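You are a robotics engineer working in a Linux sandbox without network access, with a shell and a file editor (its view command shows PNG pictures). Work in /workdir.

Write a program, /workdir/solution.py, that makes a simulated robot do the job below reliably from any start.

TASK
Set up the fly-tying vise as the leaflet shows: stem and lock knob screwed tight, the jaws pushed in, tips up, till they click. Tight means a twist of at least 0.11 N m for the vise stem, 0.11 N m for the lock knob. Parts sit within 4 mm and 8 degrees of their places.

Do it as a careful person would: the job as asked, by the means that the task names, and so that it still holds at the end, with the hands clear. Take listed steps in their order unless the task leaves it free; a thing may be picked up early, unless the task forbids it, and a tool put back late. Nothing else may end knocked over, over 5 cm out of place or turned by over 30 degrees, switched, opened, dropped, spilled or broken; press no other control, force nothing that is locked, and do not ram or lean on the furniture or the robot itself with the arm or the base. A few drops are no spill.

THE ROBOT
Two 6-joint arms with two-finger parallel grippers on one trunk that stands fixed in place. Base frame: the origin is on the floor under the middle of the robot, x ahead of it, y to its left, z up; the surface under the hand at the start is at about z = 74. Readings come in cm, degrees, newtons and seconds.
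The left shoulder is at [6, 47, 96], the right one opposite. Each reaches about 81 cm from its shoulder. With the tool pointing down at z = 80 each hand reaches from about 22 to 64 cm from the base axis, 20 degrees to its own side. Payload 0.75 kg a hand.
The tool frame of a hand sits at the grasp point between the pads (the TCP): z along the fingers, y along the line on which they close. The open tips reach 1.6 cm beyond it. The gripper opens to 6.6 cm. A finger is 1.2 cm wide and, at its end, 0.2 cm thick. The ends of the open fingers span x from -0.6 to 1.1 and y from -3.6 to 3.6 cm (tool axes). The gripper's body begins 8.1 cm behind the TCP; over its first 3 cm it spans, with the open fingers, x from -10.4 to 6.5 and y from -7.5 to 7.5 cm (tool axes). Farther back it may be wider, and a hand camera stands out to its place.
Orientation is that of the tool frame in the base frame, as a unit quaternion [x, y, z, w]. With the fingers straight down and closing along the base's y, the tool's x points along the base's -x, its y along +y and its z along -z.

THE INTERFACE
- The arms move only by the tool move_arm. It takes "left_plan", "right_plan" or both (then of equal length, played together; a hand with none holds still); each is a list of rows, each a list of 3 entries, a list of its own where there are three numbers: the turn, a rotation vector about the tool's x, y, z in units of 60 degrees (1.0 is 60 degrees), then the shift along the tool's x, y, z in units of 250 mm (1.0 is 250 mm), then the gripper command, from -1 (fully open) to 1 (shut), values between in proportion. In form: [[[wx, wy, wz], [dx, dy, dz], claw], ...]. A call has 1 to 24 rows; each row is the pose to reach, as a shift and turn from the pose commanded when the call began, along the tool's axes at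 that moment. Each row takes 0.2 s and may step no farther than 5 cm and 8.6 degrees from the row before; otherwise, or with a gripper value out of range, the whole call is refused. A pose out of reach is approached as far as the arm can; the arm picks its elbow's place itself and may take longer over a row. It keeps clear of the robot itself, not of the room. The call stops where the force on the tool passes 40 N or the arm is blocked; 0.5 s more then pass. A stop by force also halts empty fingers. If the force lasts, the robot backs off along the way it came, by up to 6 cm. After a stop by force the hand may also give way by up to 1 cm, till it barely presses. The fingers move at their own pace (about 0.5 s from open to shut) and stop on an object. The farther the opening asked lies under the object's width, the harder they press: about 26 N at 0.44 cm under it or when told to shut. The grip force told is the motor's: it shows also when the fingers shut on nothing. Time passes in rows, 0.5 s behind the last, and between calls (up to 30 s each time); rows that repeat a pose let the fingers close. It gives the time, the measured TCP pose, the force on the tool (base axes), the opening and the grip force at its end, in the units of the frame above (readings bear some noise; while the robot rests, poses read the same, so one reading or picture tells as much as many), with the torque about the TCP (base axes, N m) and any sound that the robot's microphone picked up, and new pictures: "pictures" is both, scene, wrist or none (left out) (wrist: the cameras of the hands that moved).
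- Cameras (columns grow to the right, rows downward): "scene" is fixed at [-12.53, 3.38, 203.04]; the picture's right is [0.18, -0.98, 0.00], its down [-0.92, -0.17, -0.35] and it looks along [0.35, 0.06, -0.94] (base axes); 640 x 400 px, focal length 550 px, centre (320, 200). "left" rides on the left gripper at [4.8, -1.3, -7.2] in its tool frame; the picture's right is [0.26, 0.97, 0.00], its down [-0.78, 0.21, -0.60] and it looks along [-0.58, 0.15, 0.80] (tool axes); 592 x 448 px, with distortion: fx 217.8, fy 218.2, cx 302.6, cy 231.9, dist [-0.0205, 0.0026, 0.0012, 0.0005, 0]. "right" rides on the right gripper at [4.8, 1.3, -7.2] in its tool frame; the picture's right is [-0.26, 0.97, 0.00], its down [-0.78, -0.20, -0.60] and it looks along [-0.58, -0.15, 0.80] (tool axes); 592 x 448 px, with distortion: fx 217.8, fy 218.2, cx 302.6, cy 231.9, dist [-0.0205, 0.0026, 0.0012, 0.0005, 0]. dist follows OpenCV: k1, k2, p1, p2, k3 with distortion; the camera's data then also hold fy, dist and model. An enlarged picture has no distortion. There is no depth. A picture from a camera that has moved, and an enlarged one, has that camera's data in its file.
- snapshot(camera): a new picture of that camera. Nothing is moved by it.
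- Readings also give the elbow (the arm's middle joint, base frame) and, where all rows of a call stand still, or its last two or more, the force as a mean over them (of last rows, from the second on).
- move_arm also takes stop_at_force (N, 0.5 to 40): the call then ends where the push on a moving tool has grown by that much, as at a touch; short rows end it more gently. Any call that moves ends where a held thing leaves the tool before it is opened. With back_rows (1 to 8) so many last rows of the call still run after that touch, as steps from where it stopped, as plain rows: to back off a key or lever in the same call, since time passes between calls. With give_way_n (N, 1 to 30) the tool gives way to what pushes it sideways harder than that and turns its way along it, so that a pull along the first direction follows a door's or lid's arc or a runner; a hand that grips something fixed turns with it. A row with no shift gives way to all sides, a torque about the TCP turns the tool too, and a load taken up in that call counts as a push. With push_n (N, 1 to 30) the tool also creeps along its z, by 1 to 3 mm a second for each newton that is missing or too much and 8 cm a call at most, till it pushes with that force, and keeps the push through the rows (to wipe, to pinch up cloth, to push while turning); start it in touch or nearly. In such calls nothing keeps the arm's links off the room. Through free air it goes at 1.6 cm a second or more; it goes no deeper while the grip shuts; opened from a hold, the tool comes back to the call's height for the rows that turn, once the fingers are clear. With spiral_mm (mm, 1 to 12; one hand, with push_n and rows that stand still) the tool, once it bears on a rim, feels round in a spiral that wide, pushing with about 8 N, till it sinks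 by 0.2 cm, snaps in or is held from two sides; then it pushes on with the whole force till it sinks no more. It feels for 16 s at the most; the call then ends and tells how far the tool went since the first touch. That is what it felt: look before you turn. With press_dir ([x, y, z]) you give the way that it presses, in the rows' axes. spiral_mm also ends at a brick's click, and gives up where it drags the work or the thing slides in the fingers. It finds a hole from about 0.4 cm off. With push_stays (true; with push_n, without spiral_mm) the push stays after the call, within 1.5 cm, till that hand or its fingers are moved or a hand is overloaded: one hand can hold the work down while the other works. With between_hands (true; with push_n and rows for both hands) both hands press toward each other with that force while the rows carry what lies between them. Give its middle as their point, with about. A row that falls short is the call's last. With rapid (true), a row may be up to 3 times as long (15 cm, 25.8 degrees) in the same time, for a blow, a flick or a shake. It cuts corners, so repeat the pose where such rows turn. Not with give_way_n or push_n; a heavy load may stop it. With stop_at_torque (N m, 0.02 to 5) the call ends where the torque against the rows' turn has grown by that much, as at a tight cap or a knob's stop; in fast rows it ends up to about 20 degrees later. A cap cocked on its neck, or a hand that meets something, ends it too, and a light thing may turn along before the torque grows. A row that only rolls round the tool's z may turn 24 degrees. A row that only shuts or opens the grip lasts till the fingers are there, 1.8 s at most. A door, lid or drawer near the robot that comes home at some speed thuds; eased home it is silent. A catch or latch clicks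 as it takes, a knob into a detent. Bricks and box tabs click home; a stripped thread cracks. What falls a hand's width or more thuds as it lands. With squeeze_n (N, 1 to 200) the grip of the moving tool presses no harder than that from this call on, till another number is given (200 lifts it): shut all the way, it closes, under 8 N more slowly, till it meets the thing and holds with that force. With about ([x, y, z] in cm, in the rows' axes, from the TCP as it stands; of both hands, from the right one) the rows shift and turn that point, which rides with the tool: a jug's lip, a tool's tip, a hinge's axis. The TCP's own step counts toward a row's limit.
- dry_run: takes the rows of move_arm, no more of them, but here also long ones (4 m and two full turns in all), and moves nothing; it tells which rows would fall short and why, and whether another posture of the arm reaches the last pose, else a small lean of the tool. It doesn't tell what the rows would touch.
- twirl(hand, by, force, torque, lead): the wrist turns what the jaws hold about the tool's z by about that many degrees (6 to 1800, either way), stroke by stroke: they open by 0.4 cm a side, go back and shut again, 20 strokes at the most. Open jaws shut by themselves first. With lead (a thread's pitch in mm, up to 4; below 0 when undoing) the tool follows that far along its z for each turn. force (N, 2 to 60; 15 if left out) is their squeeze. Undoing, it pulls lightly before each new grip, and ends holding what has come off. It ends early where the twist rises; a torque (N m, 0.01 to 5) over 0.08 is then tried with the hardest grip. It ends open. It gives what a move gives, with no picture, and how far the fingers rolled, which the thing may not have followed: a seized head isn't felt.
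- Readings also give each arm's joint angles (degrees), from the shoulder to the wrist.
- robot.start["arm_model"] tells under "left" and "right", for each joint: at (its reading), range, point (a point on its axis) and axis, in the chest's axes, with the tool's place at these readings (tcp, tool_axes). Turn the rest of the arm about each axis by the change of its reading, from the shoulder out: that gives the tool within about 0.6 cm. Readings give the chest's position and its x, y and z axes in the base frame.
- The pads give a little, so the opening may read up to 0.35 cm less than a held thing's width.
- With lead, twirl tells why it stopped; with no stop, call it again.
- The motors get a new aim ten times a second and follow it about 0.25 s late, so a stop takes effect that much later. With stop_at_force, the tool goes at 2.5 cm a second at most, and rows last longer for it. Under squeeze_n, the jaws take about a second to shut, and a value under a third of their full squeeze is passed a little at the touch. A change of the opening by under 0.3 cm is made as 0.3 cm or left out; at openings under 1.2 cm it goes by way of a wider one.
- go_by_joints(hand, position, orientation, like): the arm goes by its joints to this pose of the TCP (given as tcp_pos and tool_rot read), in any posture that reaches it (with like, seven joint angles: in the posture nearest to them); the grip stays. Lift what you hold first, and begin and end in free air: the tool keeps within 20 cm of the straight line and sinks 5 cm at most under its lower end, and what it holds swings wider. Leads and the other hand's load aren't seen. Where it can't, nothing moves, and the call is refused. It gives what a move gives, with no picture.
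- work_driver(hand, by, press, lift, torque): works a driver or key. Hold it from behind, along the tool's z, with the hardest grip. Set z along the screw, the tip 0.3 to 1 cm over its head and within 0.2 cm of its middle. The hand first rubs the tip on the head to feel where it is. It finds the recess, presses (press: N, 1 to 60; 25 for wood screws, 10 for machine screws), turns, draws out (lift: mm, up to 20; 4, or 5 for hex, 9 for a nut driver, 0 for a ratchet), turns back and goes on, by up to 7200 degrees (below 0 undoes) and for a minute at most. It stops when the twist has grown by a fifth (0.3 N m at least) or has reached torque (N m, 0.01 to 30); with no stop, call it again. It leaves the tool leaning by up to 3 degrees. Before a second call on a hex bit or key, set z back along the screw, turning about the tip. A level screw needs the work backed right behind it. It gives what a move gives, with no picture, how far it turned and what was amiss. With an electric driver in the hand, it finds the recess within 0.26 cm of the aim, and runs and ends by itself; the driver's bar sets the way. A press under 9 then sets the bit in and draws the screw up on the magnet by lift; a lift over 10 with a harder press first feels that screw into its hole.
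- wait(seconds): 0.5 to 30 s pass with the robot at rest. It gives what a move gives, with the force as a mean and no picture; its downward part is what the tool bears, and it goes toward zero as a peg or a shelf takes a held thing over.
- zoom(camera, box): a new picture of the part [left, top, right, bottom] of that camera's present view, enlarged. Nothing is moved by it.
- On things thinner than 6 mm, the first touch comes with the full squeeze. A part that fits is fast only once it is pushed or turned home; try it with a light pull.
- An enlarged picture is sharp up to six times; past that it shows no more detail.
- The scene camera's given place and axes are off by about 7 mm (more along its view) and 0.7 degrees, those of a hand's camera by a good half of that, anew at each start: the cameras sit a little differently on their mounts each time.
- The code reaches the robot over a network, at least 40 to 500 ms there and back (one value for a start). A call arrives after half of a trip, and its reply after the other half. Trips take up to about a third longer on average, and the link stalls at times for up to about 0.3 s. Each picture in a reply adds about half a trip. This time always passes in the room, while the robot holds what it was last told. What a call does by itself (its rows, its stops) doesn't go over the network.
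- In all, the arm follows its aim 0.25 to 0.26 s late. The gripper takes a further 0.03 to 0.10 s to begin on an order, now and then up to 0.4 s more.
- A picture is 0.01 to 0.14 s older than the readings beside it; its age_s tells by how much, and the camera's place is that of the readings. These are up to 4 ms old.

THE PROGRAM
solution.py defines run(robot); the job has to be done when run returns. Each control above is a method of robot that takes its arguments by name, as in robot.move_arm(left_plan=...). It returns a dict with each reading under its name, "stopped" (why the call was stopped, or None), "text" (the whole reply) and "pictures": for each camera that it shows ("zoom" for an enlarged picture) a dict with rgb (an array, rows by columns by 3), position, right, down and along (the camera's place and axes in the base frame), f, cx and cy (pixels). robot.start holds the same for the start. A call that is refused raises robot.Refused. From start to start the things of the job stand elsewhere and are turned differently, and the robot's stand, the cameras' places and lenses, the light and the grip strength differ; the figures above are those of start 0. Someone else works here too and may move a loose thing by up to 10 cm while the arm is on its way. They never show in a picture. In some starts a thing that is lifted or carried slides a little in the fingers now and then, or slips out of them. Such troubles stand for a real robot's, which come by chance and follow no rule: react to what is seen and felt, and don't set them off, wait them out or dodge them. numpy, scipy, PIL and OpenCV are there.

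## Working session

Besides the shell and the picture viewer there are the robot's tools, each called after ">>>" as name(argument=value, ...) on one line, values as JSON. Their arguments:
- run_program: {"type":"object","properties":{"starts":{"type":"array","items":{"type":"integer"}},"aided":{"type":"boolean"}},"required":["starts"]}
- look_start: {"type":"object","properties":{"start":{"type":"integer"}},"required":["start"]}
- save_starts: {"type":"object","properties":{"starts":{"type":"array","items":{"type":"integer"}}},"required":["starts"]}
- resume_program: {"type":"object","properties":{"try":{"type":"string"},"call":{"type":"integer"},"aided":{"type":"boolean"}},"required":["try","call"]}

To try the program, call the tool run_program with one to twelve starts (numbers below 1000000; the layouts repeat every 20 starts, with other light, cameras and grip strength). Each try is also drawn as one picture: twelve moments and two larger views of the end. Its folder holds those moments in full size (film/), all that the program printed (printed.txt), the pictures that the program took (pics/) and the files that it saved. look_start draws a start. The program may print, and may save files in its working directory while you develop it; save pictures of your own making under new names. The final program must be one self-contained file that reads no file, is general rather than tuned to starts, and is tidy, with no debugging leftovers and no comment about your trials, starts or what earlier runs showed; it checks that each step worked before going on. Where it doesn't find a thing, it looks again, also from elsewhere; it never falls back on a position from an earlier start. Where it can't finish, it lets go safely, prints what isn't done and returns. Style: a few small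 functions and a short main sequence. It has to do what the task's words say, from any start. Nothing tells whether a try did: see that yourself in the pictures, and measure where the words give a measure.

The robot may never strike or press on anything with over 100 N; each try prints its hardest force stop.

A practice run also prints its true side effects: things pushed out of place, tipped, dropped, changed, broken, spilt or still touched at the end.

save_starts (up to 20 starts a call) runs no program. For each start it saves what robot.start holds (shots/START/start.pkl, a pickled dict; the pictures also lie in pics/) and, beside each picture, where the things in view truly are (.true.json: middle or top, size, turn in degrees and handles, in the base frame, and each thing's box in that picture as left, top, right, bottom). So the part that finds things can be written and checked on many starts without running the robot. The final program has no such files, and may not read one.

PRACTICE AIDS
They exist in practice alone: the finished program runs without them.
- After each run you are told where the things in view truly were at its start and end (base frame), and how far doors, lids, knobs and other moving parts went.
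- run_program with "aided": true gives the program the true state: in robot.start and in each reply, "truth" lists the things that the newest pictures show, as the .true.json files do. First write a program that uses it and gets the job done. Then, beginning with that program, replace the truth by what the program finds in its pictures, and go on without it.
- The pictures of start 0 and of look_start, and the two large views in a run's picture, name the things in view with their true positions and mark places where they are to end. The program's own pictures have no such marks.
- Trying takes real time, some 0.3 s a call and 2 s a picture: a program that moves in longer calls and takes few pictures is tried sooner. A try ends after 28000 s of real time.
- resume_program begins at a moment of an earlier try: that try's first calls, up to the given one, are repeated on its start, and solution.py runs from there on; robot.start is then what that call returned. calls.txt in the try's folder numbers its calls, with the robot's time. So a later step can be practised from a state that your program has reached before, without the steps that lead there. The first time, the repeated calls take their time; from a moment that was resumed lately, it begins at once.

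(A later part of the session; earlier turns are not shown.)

```bash
cd /workdir && wc -l src/*.py && cat src/job.py
```

```text
  263 src/arm.py
   59 src/base0.py
   91 src/est.py
  126 src/find.py
  160 src/geo.py
   18 src/head.py
  607 src/job.py
   76 src/kin.py
   22 src/kin0.py
   87 src/pic.py
  127 src/plan.py
   67 src/shapes.py
  198 src/world.py
 1901 total
# ---------------------------------------------------------------- looking about

OUTLOOKS = {"left": [(38, 15), (53, 15), (55, 38), (39, 42)], "right": [(38, -18), (52, -15), (51, 4), (37, 0)]}


def nearer(arms, spot):
    return min(arms, key=lambda arm: norm(spot - shoulder(arm.side)))


def survey(arms, wanted, outlooks=None):
    """Photographs the table from above, from new places each time, until the wanted things are found."""
    world = arms[0].world
    rounds = [{side: np.add(spots, by) for side, spots in OUTLOOKS.items()} for by in ((0, 0), (-5, 6), (5, -6))]
    for spots in [outlooks] * bool(outlooks) + rounds:
        pictures = []
        for arm in arms:
            for spot in spots.get(arm.side, ()):
                arm.other.travel(PARKED)
                if arm.face(np.r_[spot, TABLE_HEIGHT], 36):
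                    pictures.append(arm.wide_picture())
                    world.keep(pictures[-1], f"view {len(pictures)}")
        if world.knows("pedestal"):
            arms[0].travel(PARKED)
            watch(arms[1], apply(world.pose("pedestal"), 12 * Z), 32)
            pictures.append(arms[1].wide_picture())
        take_stock(world, pictures, wanted[-1] if world.knows("pedestal") else None)
        if all(map(world.knows, wanted)):
            return
    raise Trouble("not found: " + ", ".join(name for name in wanted if not world.knows(name)))


def watch(arm, spot, distance=24, tilts=(70, 60, 80, 50, 40)):
    """Has the free hand look at a spot from the side, across the other camera's line of sight."""
    world = arm.world
    sight = unit(spot - world.pose(arm.other.side + " camera")[:3, 3])
    ring, azimuths = spot + circle(1.6, 0, sides=6), heading(spot - shoulder(arm.side)) + np.arange(-60, 61, 15)
    others = world.obstacles([arm.side, "stem", "table"]).values()

    def dislike(eye):
        blockers = [(frame(-eye[:3]) @ pose, solids) for pose, solids in others]
        return 1.5 * (unit(spot - eye[:3]) @ sight) ** 2 + hidden(ring - eye[:3], blockers).mean()

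    return arm.face(spot, distance, tilts, azimuths, dislike)


def read_square(arm, yaws):
    """Looks closely at the stem's square to learn which of some turns it is near, and how near."""
    world = arm.world
    top = apply(world.pose("stem"), 15.8 * Z)
    arm.other.park()
    watch(arm, top, 19, (50, 40, 60, 30, 15))
    if not arm.look("stem", at=top, margin=3):
        raise Trouble("the stem is not where it was")
    trials = []
    for yaw in yaws:
        trial = world.fork()
        trial.value["stem"] = world.value["stem"] @ turn(Z, yaw)
        trial.loosen("stem", doubt(0.02, 0, 0.02, 6), own_axes=True)
        trials.append((trial.fit(arm.latest, "stem") or 1, trial))
    log('square', [(round(float(m), 2), round(wrap(heading(t.pose('stem')[:3, 0]), 90))) for m, t in trials], truth('stem'))  #dev
    world.__dict__ = min(trials, key=lambda trial: trial[0])[1].__dict__


def place_of(world, name, short=0.0):
    """Where a part is to be set, or that far short of it, turned about its axis no more than it has to be."""
    goal, pose = seat(world, name) @ frame(-PLACES[name][1] * short), world.pose(name)
    yaw = heading((inv(goal) @ aligning(pose[:3, 2], goal[:3, 2]) @ pose)[:3, 0])
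    return goal @ turn(Z, yaw - wrap(yaw, PERIODS.get(name, 360)))


def miss(world, name):
    """How far a part is off its place, along and about the axes of that place, in cm and degrees."""
    return offset(np.eye(4), inv(place_of(world, name)) @ world.pose(name)) * np.repeat([1, 180 / np.pi], 3)


def sunk(world, name):
    """How deep a part is in its seat, or minus one if it is beside it."""
    (_, way, run), off = PLACES[name], miss(world, name)[:3]
    return off @ way + run if norm(np.cross(off, way)) < min(0.55 * run, 0.3) + 0.03 * run else -1


# ---------------------------------------------------------------- taking and laying down

def approach(arm, name, grasp):
    """Brings the open hand round a part, looking on the way."""
    world = arm.world
    arm.other.park()
    arm.set_gap(HANDLES[name][1] + SPREAD)
    arm.travel(world.pose(name) @ grasp @ shift(z=-7))
    for back in 3, 0:
        if not arm.look(name) and not (world.parent[name] == "pedestal" and arm.look("pedestal")):
            raise Trouble("the " + name + " is not where it was")
        buried = world.pose("table")[2, 3] - apply(world.pose(name), CORNERS[name])[:, 2].min()
        world.value[name] = shift(z=max(buried - 0.1, 0)) @ world.value[name]
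        arm.slide(world.pose(name) @ grasp @ shift(z=-back))
    arm.settle(world.pose(name) @ grasp, 0.25)


def holds(arm, name):
    return -0.55 < arm.gap - HANDLES[name][1] < 0.3


def grip(arm, name):
    """Shuts the hand on a part, which then lies squarely between the fingers."""
    world, (points, _, sides) = arm.world, HANDLES[name]
    arm.set_gap(0)
    arm.rest()
    log('grip', name, arm.gap, (inv(arm.pose) @ world.pose(name))[:3, 3])  #dev
    if not holds(arm, name):
        raise Trouble("the grip on the " + name + " missed")
    pose = inv(arm.pose) @ world.pose(name)
    handle = min(apply(pose, points), key=norm)
    across = pose[:3, :3] @ (pose[1, :3] * ([1, 1, 0] if len(sides) > 2 else Y))
    pose = frame(handle * [1, 0, 1]) @ aligning(across, Y) @ frame(-handle) @ pose
    spread = np.r_[0.15, 0.07, 0.15, np.radians([1.2, 3, 1.2])]
    world.put(name, arm.pose @ pose, spread, arm.side, apply(arm.pose, handle))


def take(arms, name, goals):
    """Grips a part with the hand that can best bring it to one of the goals. Gives that arm, or None."""
    world = arms[0].world
    ends = [world.pose(name) @ flip for flip in [np.eye(4), shift(z=6.5) @ UPSIDE_DOWN][:1 + (name == "sleeve")]]
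    plans = [(*choose(arm, name, pose, *goals), arm, pose) for arm in arms for pose in ends]
    cost, grasp, _, arm, pose = min(plans, key=lambda plan: plan[0])
    if grasp is None:
        return None
    log('plan', name, arm.side, '%.2f' % cost, grasp[:3, 3], 'tilt %.0f' % (angle(-grasp[:3, 2], Z) * np.sign(-grasp[2, 0])))  #dev
    if pose is not ends[0]:
        world.put(name, pose, doubt(0.4, 3), world.parent[name])
    approach(arm, name, grasp)
    grip(arm, name)
    return arm


def fetch(arms, name):
    """Takes up a part for the vise; if no hand can bring it there at once, it is first laid down more handily."""
    world = arms[0].world
    if name == "stem":
        read_square(nearer(arms, world.pose(name)[:3, 3]), range(0, 90, 15))
    arm = direct = take(arms, name, goals_for(world, name))
    if not direct:
        places = spare_places(arms, name)
        arm = take(arms, name, places)
    if not arm:
        raise Trouble("there is no way to take the " + name)
    arm.slide(shift(z=3) @ arm.pose)
    arm.look(name)
    if not direct:
        lay_aside(arm, name, places)


def hand_for(arm, name, goal):
    """The tool pose that brings a held part to a goal."""
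    return goal @ inv(arm.world.value[name])


def let_go(arm, name, parent, spread):
    world = arm.world
    world.attach(name, parent)
    arm.set_gap(HANDLES[name][1] + SPREAD)
    arm.rest()
    world.loosen(name, spread)
    arm.slide(arm.pose @ shift(z=-6))


def lay_aside(arm, name, places):
    """Lays a held part down in one of some spare places."""
    goal = choose(arm, name, None, *places)[2]
    if goal is None:
        raise Trouble("there is no place to lay the " + name + " down")
    log('aside', name, err(np.eye(4), goal))  #dev
    arm.other.travel(PARKED)
    arm.travel(hand_for(arm, name, shift(z=3) @ goal))
    arm.look(name)
    arm.slide(hand_for(arm, name, shift(z=-0.3) @ goal), 4)
    let_go(arm, name, "table", doubt(0.2, 4, 0.2, 4))
    if not arm.look(name):
        raise Trouble("the " + name + " has rolled away")


def draw_near(arm):
    """Slides the pedestal towards the arm if the hand could not stand upright over the top of the stem."""
    world, start = arm.world, arm.world.pose("pedestal")
    out = (start[:3, 3] - shoulder(arm.side)) * [1, 1, 0]
    if norm(out) < FARTHEST:
        return
    pull = unit(out) * (FARTHEST - 0.7) - out
    grasp = choose(arm, "pedestal", start, *between(start, frame(pull) @ start))[1]
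    if grasp is None:
        raise Trouble("the pedestal is out of reach")
    approach(arm, "pedestal", grasp)
    arm.set_gap(0)
    begin = aim = arm.pose
    for _ in range(3):
        left = (pull - offset(begin, arm.pose)[:3]) * [1, 1, 0]
        if norm(left) > 0.4:
            arm.slide(frame(left) @ aim, 4, aim)
            aim = frame(left) @ aim
    arm.slide(arm.pose, 4, aim)
    moved = offset(begin, arm.pose)[:3] * [1, 1, 0]
    arm.set_gap(HANDLES["pedestal"][1] + SPREAD)
    arm.rest()
    world.put("pedestal", frame(moved) @ world.pose("pedestal"), doubt(0.3, 0, 0, 8))
    arm.slide(arm.pose @ shift(z=-7))
    if not arm.look("pedestal"):
        raise Trouble("the pedestal is not where it was drawn")
    log('pulled', pull, moved, true_rel())  #dev


# ---------------------------------------------------------------- setting parts on the vise

def inspect(arm, name):
    """Both cameras look closely at where a held part meets the vise. Tells whether either saw the part."""
    world = arm.world
    for looker in arm, arm.other:
        world.loosen(looker.side, doubt(0.08, 0.1))
    world.loosen(name, doubt(0.04, 0.3))
    world.loosen("pedestal", doubt(0.08, 0, 0, 0.5))
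    return any([looker.look(name, MATES[name], at=world.pose(name)[:3, 3], margin=4) for looker in (arm.other, arm)])


def mate(arm, name):
    """Pecks with a held part at the mouth of its seat until it has gone in."""
    world, trim, (_, way, run) = arm.world, np.zeros(3), PLACES[name]
    enough, level = min(0.7 * run, 0.45), way[2] == 0

    def goal(depth, lift=0.0):
        aside = frame(place_of(world, name)[:3, :3] @ trim + lift * Z)
        return hand_for(arm, name, aside @ place_of(world, name, run - depth))

    def push(depths, lifts, shakes, newtons):
        forces = np.outer(np.minimum(newtons, 4 if level else 7), place_of(world, name)[:3, :3] @ way)
        arm.creep(list(map(goal, depths, lifts)), shakes, forces)
        inspect(arm, name)
        log('peck', name, miss(world, name), 'sunk %.2f' % sunk(world, name), 'trim', trim, LAST[arm.side + '_contact_force'], true_rel(name))  #dev
        return sunk(world, name)

    for _ in range(8):
        arm.slide(goal(-0.9), 5)
        if not inspect(arm, name):
            raise Trouble("the " + name + " is not in the hand")
        arm.settle(goal(-0.9), 0.6)
        depth = push(np.minimum(np.arange(14) * 0.15 - 1, 0.25), np.zeros(14),
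                     np.r_[np.linspace(2.6, 0.7, 6), 0, [1.2] * 6, 0], np.clip(np.arange(14) * 1.5 - 12, 0, 4))
        if -0.5 < depth < enough:
            lifts = level * np.array([1, 2, 3, 2, 1, 0, -1, -2, -1, 0, 0]) * 0.12 * -np.sign(miss(world, name)[2])
            depth = push([0.3] * 11, lifts, [2] * 10 + [0], np.linspace(4, 7, 11))
        if depth > enough:
            return
        trim -= 0.35 * np.clip(miss(world, name)[:3], -0.6, 0.6) * (way == 0)
    raise Trouble("the " + name + " does not go in")


def wiggle(arm, name, goal):
    """Frees a part that has caught on a shoulder of the stem, by turning it to and fro under a light push."""
    arm.creep([arm.pose] * 2, np.zeros(2))
    inspect(arm, name)
    here = shift(z=(arm.world.pose(name) - goal)[2, 3]) @ goal
    yaws = np.r_[0, 0, 3, 6, 2, -2, -6, -3, 2, 5, 0, -4, 0, 0]
    arm.creep([hand_for(arm, name, here @ turn(Z, yaw)) for yaw in yaws], np.r_[np.full(13, 2.2), 0],
              np.outer(np.minimum(np.arange(14), 6), -Z))
    log('wiggle', name, miss(arm.world, name), arm.force, true_rel(name))  #dev


def guide(arm, name, goal):
    """Takes a held part down the stem to a goal, slowly past the shoulders, with a slight shake."""
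    world, catches = arm.world, 0
    while catches < 4:
        start, stride = world.pose(name), 0.9 if sunk(world, name) < 3.6 else 7
        drop = (start - goal)[2, 3]
        end = shift(z=max(drop - stride, 0)) @ goal
        shares = np.r_[np.linspace(0, 1, min(int(distance(start, end) / 0.4) + 3, 22)), 1, 1]
        arm.creep([hand_for(arm, name, nudge(start, s * offset(start, end))) for s in shares],
                  np.r_[np.full(len(shares) - 1, 1.2), 0])
        log('guide', name, miss(world, name), arm.force)  #dev
        if drop < stride:
            return
        if (start - world.pose(name))[2, 3] < 0.3 * stride:
            catches += 1
            wiggle(arm, name, goal)
    raise Trouble("the " + name + " catches on the stem")


def amiss(world, name, slack=1.0):
    off = miss(world, name)
    return off[2] > 0.3 * slack or abs(off[5]) > SWIVELS.get(name, 6) * slack


def lay(arm, name, short=0.0):
    """Takes a part down the stem to its place, or that far short of it, sets it right by sight and lets go."""
    world = arm.world
    guide(arm, name, place_of(world, name, short or -0.3))
    watch(arm.other, place_of(world, name, short + 1)[:3, 3])
    for _ in range(0 if short else 4):
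        off = miss(world, name)
        world.put(name, place_of(world, name, off[2]) @ turn(Z, off[5]), doubt(0.03, 1, 0.15, 2), "pedestal")
        world.loosen("pedestal", doubt(0.1, 0, 0, 1))
        for looker in arm.other, arm:
            looker.look(name, "pedestal")
        world.attach(name, arm.side)
        log('lay', name, miss(world, name), LAST[arm.side + '_contact_force'], true_rel(name))  #dev
        if not amiss(world, name, 0.5):
            break
        guide(arm, name, place_of(world, name, -0.5))
    let_go(arm, name, "pedestal", doubt(0.1, 2, 1 if short else 0.2, 2))
    if not any([looker.look(name, "pedestal") for looker in (arm.other, arm)]):
        raise Trouble("the " + name + " has not stayed where it was laid")
    log('laid', name, miss(world, name), true_rel(name))  #dev


def steady(arm):
    """Grips the vise high on its stem, by the sleeve or else by the cradle. Gives the name of the part gripped."""
    poses = {name: arm.world.pose(name) for name in ("sleeve", "cradle")}
    plans = [(*choose(arm, name, pose, *between(pose, pose)), name) for name, pose in poses.items()]
    cost, grasp, _, name = min(plans, key=lambda plan: plan[0] + 3 * (plan[3] == "cradle"))
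    if grasp is None:
        raise Trouble("the vise cannot be steadied")
    log('steady', name, arm.side, '%.2f' % cost, grasp[:3, 3], 'tilt %.0f' % (angle(-grasp[:3, 2], Z) * np.sign(-grasp[2, 0])))  #dev
    approach(arm, name, grasp)
    arm.set_gap(0)
    arm.rest()
    if not holds(arm, name):
        raise Trouble("the grip on the " + name + " missed")
    return name


def click(arm):
    """Pushes the held jaws home, harder and harder, while the other hand holds against that."""
    world, holder, (_, way, run) = arm.world, arm.other, PLACES["jaws"]
    inward = place_of(world, "jaws")[:3, :3] @ way
    for _ in range(5):
        left = run - sunk(world, "jaws")
        if 0.35 < left < run:
            arm.creep([hand_for(arm, "jaws", place_of(world, "jaws", max(left - 0.5, 0)))] * 8, [1.5] * 7 + [0], 3 * inward)
            inspect(arm, "jaws")
            log('slide', miss(world, 'jaws'), arm.force, true_rel('jaws'))  #dev
    held = steady(holder)
    checkpoint([arm, holder][::-HANDED[arm.side]], 'steadied')  #dev
    poses = {holder: holder.pose, arm: arm.pose}

    def press(newtons, jolt=1.1):
        push = arm.bearable(newtons * inward, 6.3 + 0.075 * newtons)
        against = holder.bearable(-push * (1.1 if norm(push) > newtons - 1 else jolt), 6.5) - min(2 * newtons, 11) * Z
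        heard = holder.creep([poses[holder]] * 3, np.zeros(3), against)["text"]
        heard += arm.creep([poses[arm]] * 5, [1.5] * 4 + [0], push)["text"]
        log('press', newtons, push, arm.force, '|', against, holder.force, '|', err(poses[arm], arm.pose), err(poses[holder], holder.pose), true_rel('jaws'))  #dev
        return "snap" in heard

    for newtons, jolt in zip([4, 8, 11, *range(13, 28)], itertools.cycle([0.7, 1.3])):
        if press(newtons, jolt):
            world.fastened.add("jaws")
            break
    for newtons in [*range(newtons - 4, 0, -4), 0]:
        press(newtons)
    let_go(holder, held, "pedestal", doubt(0.02, 0.5, 0.1, 4))
    let_go(arm, "jaws", "pedestal", doubt(0.2, 2))
    world.loosen("pedestal", doubt(0.3, 0, 0, 3))
    if "jaws" not in world.fastened:
        raise Trouble("the jaws do not click")


def set_in(arm, name):
    """Carries a held part to the vise and sets it on."""
    world, (_, way, run) = arm.world, PLACES[name]
    goal = choose(arm, name, None, *goals_for(world, name))[2]
    if goal is None:
        raise Trouble("the " + name + " lies badly in the hand")
    short = round(-way @ (inv(seat(world, name)) @ goal)[:3, 3], 1)
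    arm.travel(hand_for(arm, name, goal @ frame(way * (short - run - 2.5))))
    if name == "stem":
        read_square(arm.other, [-7, 0, 7])
    watch(arm.other, place_of(world, name, run + 0.4)[:3, 3])
    for looker in arm.other, arm:
        looker.look(*dict.fromkeys([name, MATES[name], "pedestal"]))
    mate(arm, name)
    checkpoint([arm, arm.other][::-HANDED[arm.side]], name + '_in')  #dev
    if name in THREADS:
        world.turned[name] = 0
        arm.rest()
        arm.slide(arm.pose)
        let_go(arm, name, "pedestal", doubt(0.05, 1, 0.1, 4))
    elif name == "jaws":
        click(arm)
    else:
        lay(arm, name, short)


# ---------------------------------------------------------------- screwing

# For each threaded part: the heights of the hand and of the tight part over the table, its width, lead and travel,
# and the number of small steps by which it is turned on once it resists.
THREADS = {"stem": (19.0, 1.8, 0.8, 0.125, 0.5, 4), "knob": (20.95, 18.55, 2.38, 0.1, 0.6, 12)}
FARTHEST = 55.2


def straddle(arm, name):
    """Brings the open hand down over a threaded part that sits in its place. Gives the posture to turn it in."""
    world, (height, _, width, *_), guide_part = arm.world, THREADS[name], "head" if name == "knob" else name

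    def spot(below=0):
        return apply(world.pose(guide_part), (height - below - world.value[guide_part][2, 3]) * Z)

    def grasp():
        options = spun(frame(spot()) @ pointing(heading(world.pose(guide_part)[:3, 0]), 0), range(0, 360, 90))
        return options[np.abs(arm.joints_for(options)[:, 5]).argmin()]

    arm.travel(PARKED)
    watch(arm.other, spot(1))
    if not arm.other.look(*dict.fromkeys([name, guide_part]), at=spot(1), margin=3):
        raise Trouble("the " + name + " has not stayed in its seat")
    arm.other.park()
    arm.set_gap(width + SPREAD)
    arm.travel(grasp() @ shift(z=-3.5))
    for back in 2, 0:
        arm.look(guide_part, "pedestal", at=spot(2), margin=5)
        arm.settle(grasp() @ shift(z=-back))
    log('straddle', err(grasp(), arm.pose), miss(world, name), true_rel(name))  #dev
    return arm.joints_for(grasp())


def square_yaw(arm):
    """How far the square that the hand is tightening has yet to turn to face along the pedestal."""
    return wrap(heading((inv(arm.world.pose("pedestal")) @ arm.pose)[:3, 1]) + 3, 90)


def tighten(arm, name, posture):
    """Turns a part home stroke by stroke, in short steps where it may come tight."""
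    world, (_, _, width, lead, travel, steps), sign = arm.world, THREADS[name], HANDED[arm.side]
    centre, twist, strained = arm.pose[:2, 3], 0, 0
    arm.play(arm.command_for(posture, 0)[None])
    idle = np.median([arm.roll(degrees) for degrees in (-30, 10, 10, 10)][1:])
    arm.set_gap(0)
    if name == "stem" and not world.turned[name] and arm.roll(-6) > -0.11:
        # The thread has yet to catch, so the square can still be set to end up facing along the pedestal.
        arm.roll(-((13 - square_yaw(arm)) % 90))
    for _ in range(150):
        if sign * arm.aim[5] > 150:
            arm.set_gap(width + 1.4)
            arm.roll(-270)
            arm.hold(posture, 0.7)
            arm.set_gap(0)
        step = min(165 - sign * arm.aim[5], max(360 * travel / lead - 70 - world.turned[name], 14 if twist < 0.07 else 4))
        if not -0.35 < arm.gap - width < 0.25:
            raise Trouble("the grip on the " + name + " has slipped")
        twist = arm.roll(step) - idle
        if norm(arm.pose[:2, 3] - centre) > 0.8:
            raise Trouble("the hand has been forced off the " + name)
        world.turned[name], strained = world.turned[name] + step, (strained + 1) * (twist > 0.1)
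        log('turn %.0f twist %.2f idle %.2f lag %.1f gap %.2f z %.2f' % (world.turned[name], twist, idle, (arm.aim - arm.joints)[5], arm.gap, arm.pose[2, 3]), arm.pose[:2, 3] - centre)  #dev
        if strained >= steps or twist >= (0.23 if name == "stem" and square_yaw(arm) > 4 else 0.18):
            arm.set_gap(width + SPREAD)
            return arm.rest()
    raise Trouble("the " + name + " does not come tight")


def screw(arm, name):
    """Screws a part tight. If it came tight early, it has to be seen to be down."""
    world, (height, home, _, lead, travel, *_) = arm.world, THREADS[name]
    tighten(arm, name, straddle(arm, name))
    early = world.turned[name] < 330 * travel / lead
    pose = world.pose("pedestal") @ shift(z=home) @ turn(Z, square_yaw(arm))
    log('hand yaw %.1f' % square_yaw(arm))  #dev
    world.put(name, pose, doubt(0.02, 0.1, 0.3 if early else 0.03, 4), "pedestal")
    world.loosen("pedestal", doubt(0.3, 0, 0, 3))
    arm.slide(shift(z=3) @ arm.pose)
    arm.look("pedestal", "stem")
    arm.travel(PARKED)
    top = apply(world.pose("pedestal"), (height - 1) * Z)
    watch(arm.other, top)
    arm.other.look("pedestal", "stem")
    seen = arm.other.look(name, at=top, margin=3)
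    log('tight', name, early, seen, rel(world, name), true_rel(name, 'head', 'dish', 'cradle'))  #dev
    if not early or seen and world.value[name][2, 3] < home + 0.3:
        world.fastened.add(name)


# ---------------------------------------------------------------- the job

def free_hands(arms, name):
    """Lets go safely of whatever is held, and backs both hands away."""
    world = arms[0].world
    for arm in arms:
        arm.ease()
    for arm in sorted(arms, key=lambda arm: world.parent.get(name) == arm.side):
        if world.parent.get(name) == arm.side and holds(arm, name):
            if sunk(world, name) > 0.3:
                let_go(arm, name, "pedestal", STRAYS["pedestal"])
            else:
                arm.slide(frame(world.pose("pedestal")[:3, :3] @ PLACES[name][1] * -2) @ arm.pose)
                lay_aside(arm, name, spare_places(arms, name))
        elif arm.clearance(arm.joints[None]) < 2.5:
            arm.set_gap(max(arm.gap + 0.8, HANDLES[name][1] + SPREAD))
            arm.slide(arm.pose @ shift(z=-5))


def examine(arms, *names):
    """Looks from above and aslant, if need be from several places, how parts sit on the vise. Tells whether all do."""
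    world = arms[0].world
    for (above, aslant), spot in (arms, [3, -3, 12]), (arms[::-1], [2, 0, 12]), (arms, [-2, 3, 12]):
        middle = apply(world.pose("pedestal"), spot)
        aslant.park()
        above.face(middle, 31)
        watch(aslant, middle, 31, (42, 50, 34, 60))
        world.loosen("pedestal", doubt(0.2, 0, 0, 2))
        seen = [arm.look("pedestal", "stem", at=middle, margin=13) for arm in arms]
        if any(seen) and all([discover(world, [arm.latest for arm in arms], name, [trials_on_vise]) for name in names]):
            return True
    return False


def recover(arms, name):
    """After some trouble, frees the hands and finds out anew where the part and the things round it are."""
    world, outlooks = arms[0].world, None
    free_hands(arms, name)
    if world.parent.get(name) == "pedestal" and (name in world.fastened or examine(arms, name)):
        return
    if world.knows(name):
        spot = world.pose(name)[:3, 3]
        outlooks = {nearer(arms, spot).side: [spot[:2] + [0, 5], spot[:2] - [0, 5]]}
    world.parent.pop(name, None)
    survey(arms, ["pedestal", name], outlooks)


def advance(arms, name):
    """Takes the next step for a part, by where it is now. Tells whether it is done."""
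    world, where = arms[0].world, arms[0].world.parent[name]
    if where == "pedestal" and (name in world.fastened or name not in (*THREADS, "jaws") and not amiss(world, name)):
        return True
    if where == "table":
        if name == "stem":
            draw_near(arms[0])
        fetch(arms, name)
    elif where in HANDED:
        set_in(arms[where == "right"], name)
    elif name in THREADS:
        screw(arms[0], name)
    else:
        arm = take(arms, name, between(world.pose(name), place_of(world, name)))
        if not arm:
            raise Trouble("the " + name + " cannot be reached to set it right")
        if name == "jaws":
            click(arm)
        else:
            lay(arm, name)
    return False


def install(arms, name):
    """Works on a part until it is done, and goes on after troubles."""
    world, troubles = arms[0].world, []
    world.placed.discard(name)
    for _ in range(20):
        try:
            if troubles[-1:] == [True] or not all(map(world.knows, ("pedestal", name))):
                recover(arms, name)
            troubles.append(False)
            checkpoint(arms, '%s_%d' % (name, len(troubles)))  #dev
            if advance(arms, name):
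                if name == "head":
                    world.put(name, seat(world, name) @ turn(Z, miss(world, name)[5]), doubt(0.03, 0.3, 0.05, 2), "pedestal")
                return world.placed.add(name)
        except Trouble as trouble:
            log('TROUBLE', trouble); print('TROUBLE', trouble)  #dev
            troubles.append(True)
            if sum(troubles) > 5:
                raise
    raise Trouble("the " + name + " keeps ending up amiss")


def review(arms):
    """Looks whether the parts that turn freely on the stem still point the right way, and sets them right."""
    for _ in range(5):
        try:
            seen = examine(arms, *SWIVELS)
        except Trouble as trouble:
            log('TROUBLE', trouble); print('TROUBLE', trouble)  #dev
            free_hands(arms, "cradle")
            continue
        log('review', seen, [miss(arms[0].world, name) for name in SWIVELS], true_rel(*SWIVELS))  #dev
        wrong = [name for name in SWIVELS if amiss(arms[0].world, name)]
        if seen and not wrong:
            return
        for name in wrong:
            install(arms, name)
    raise Trouble("the dish and the cradle are not seen to point the right way")


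def run(robot):
    world = World()
    arms = [Arm(robot, world, side) for side in HANDED]
    arms[0].other, arms[1].other = arms[::-1]
    with contextlib.suppress(Trouble):
        survey(arms, list(RESTS))
    to_do = list(PLACES)
    try:
        for name in PLACES:
            install(arms, name)
            to_do.remove(name)
        review(arms)
    except Trouble as trouble:
        print(f"Stopped: {trouble}. Not done: {', '.join(to_do) or 'setting the dish and the cradle straight'}.")
        with contextlib.suppress(Trouble):
            free_hands(arms, (to_do or ["cradle"])[0])
    for arm in arms:
        with contextlib.suppress(Trouble):
            arm.park()
    log('END', true_rel(*PLACES))  #dev
```

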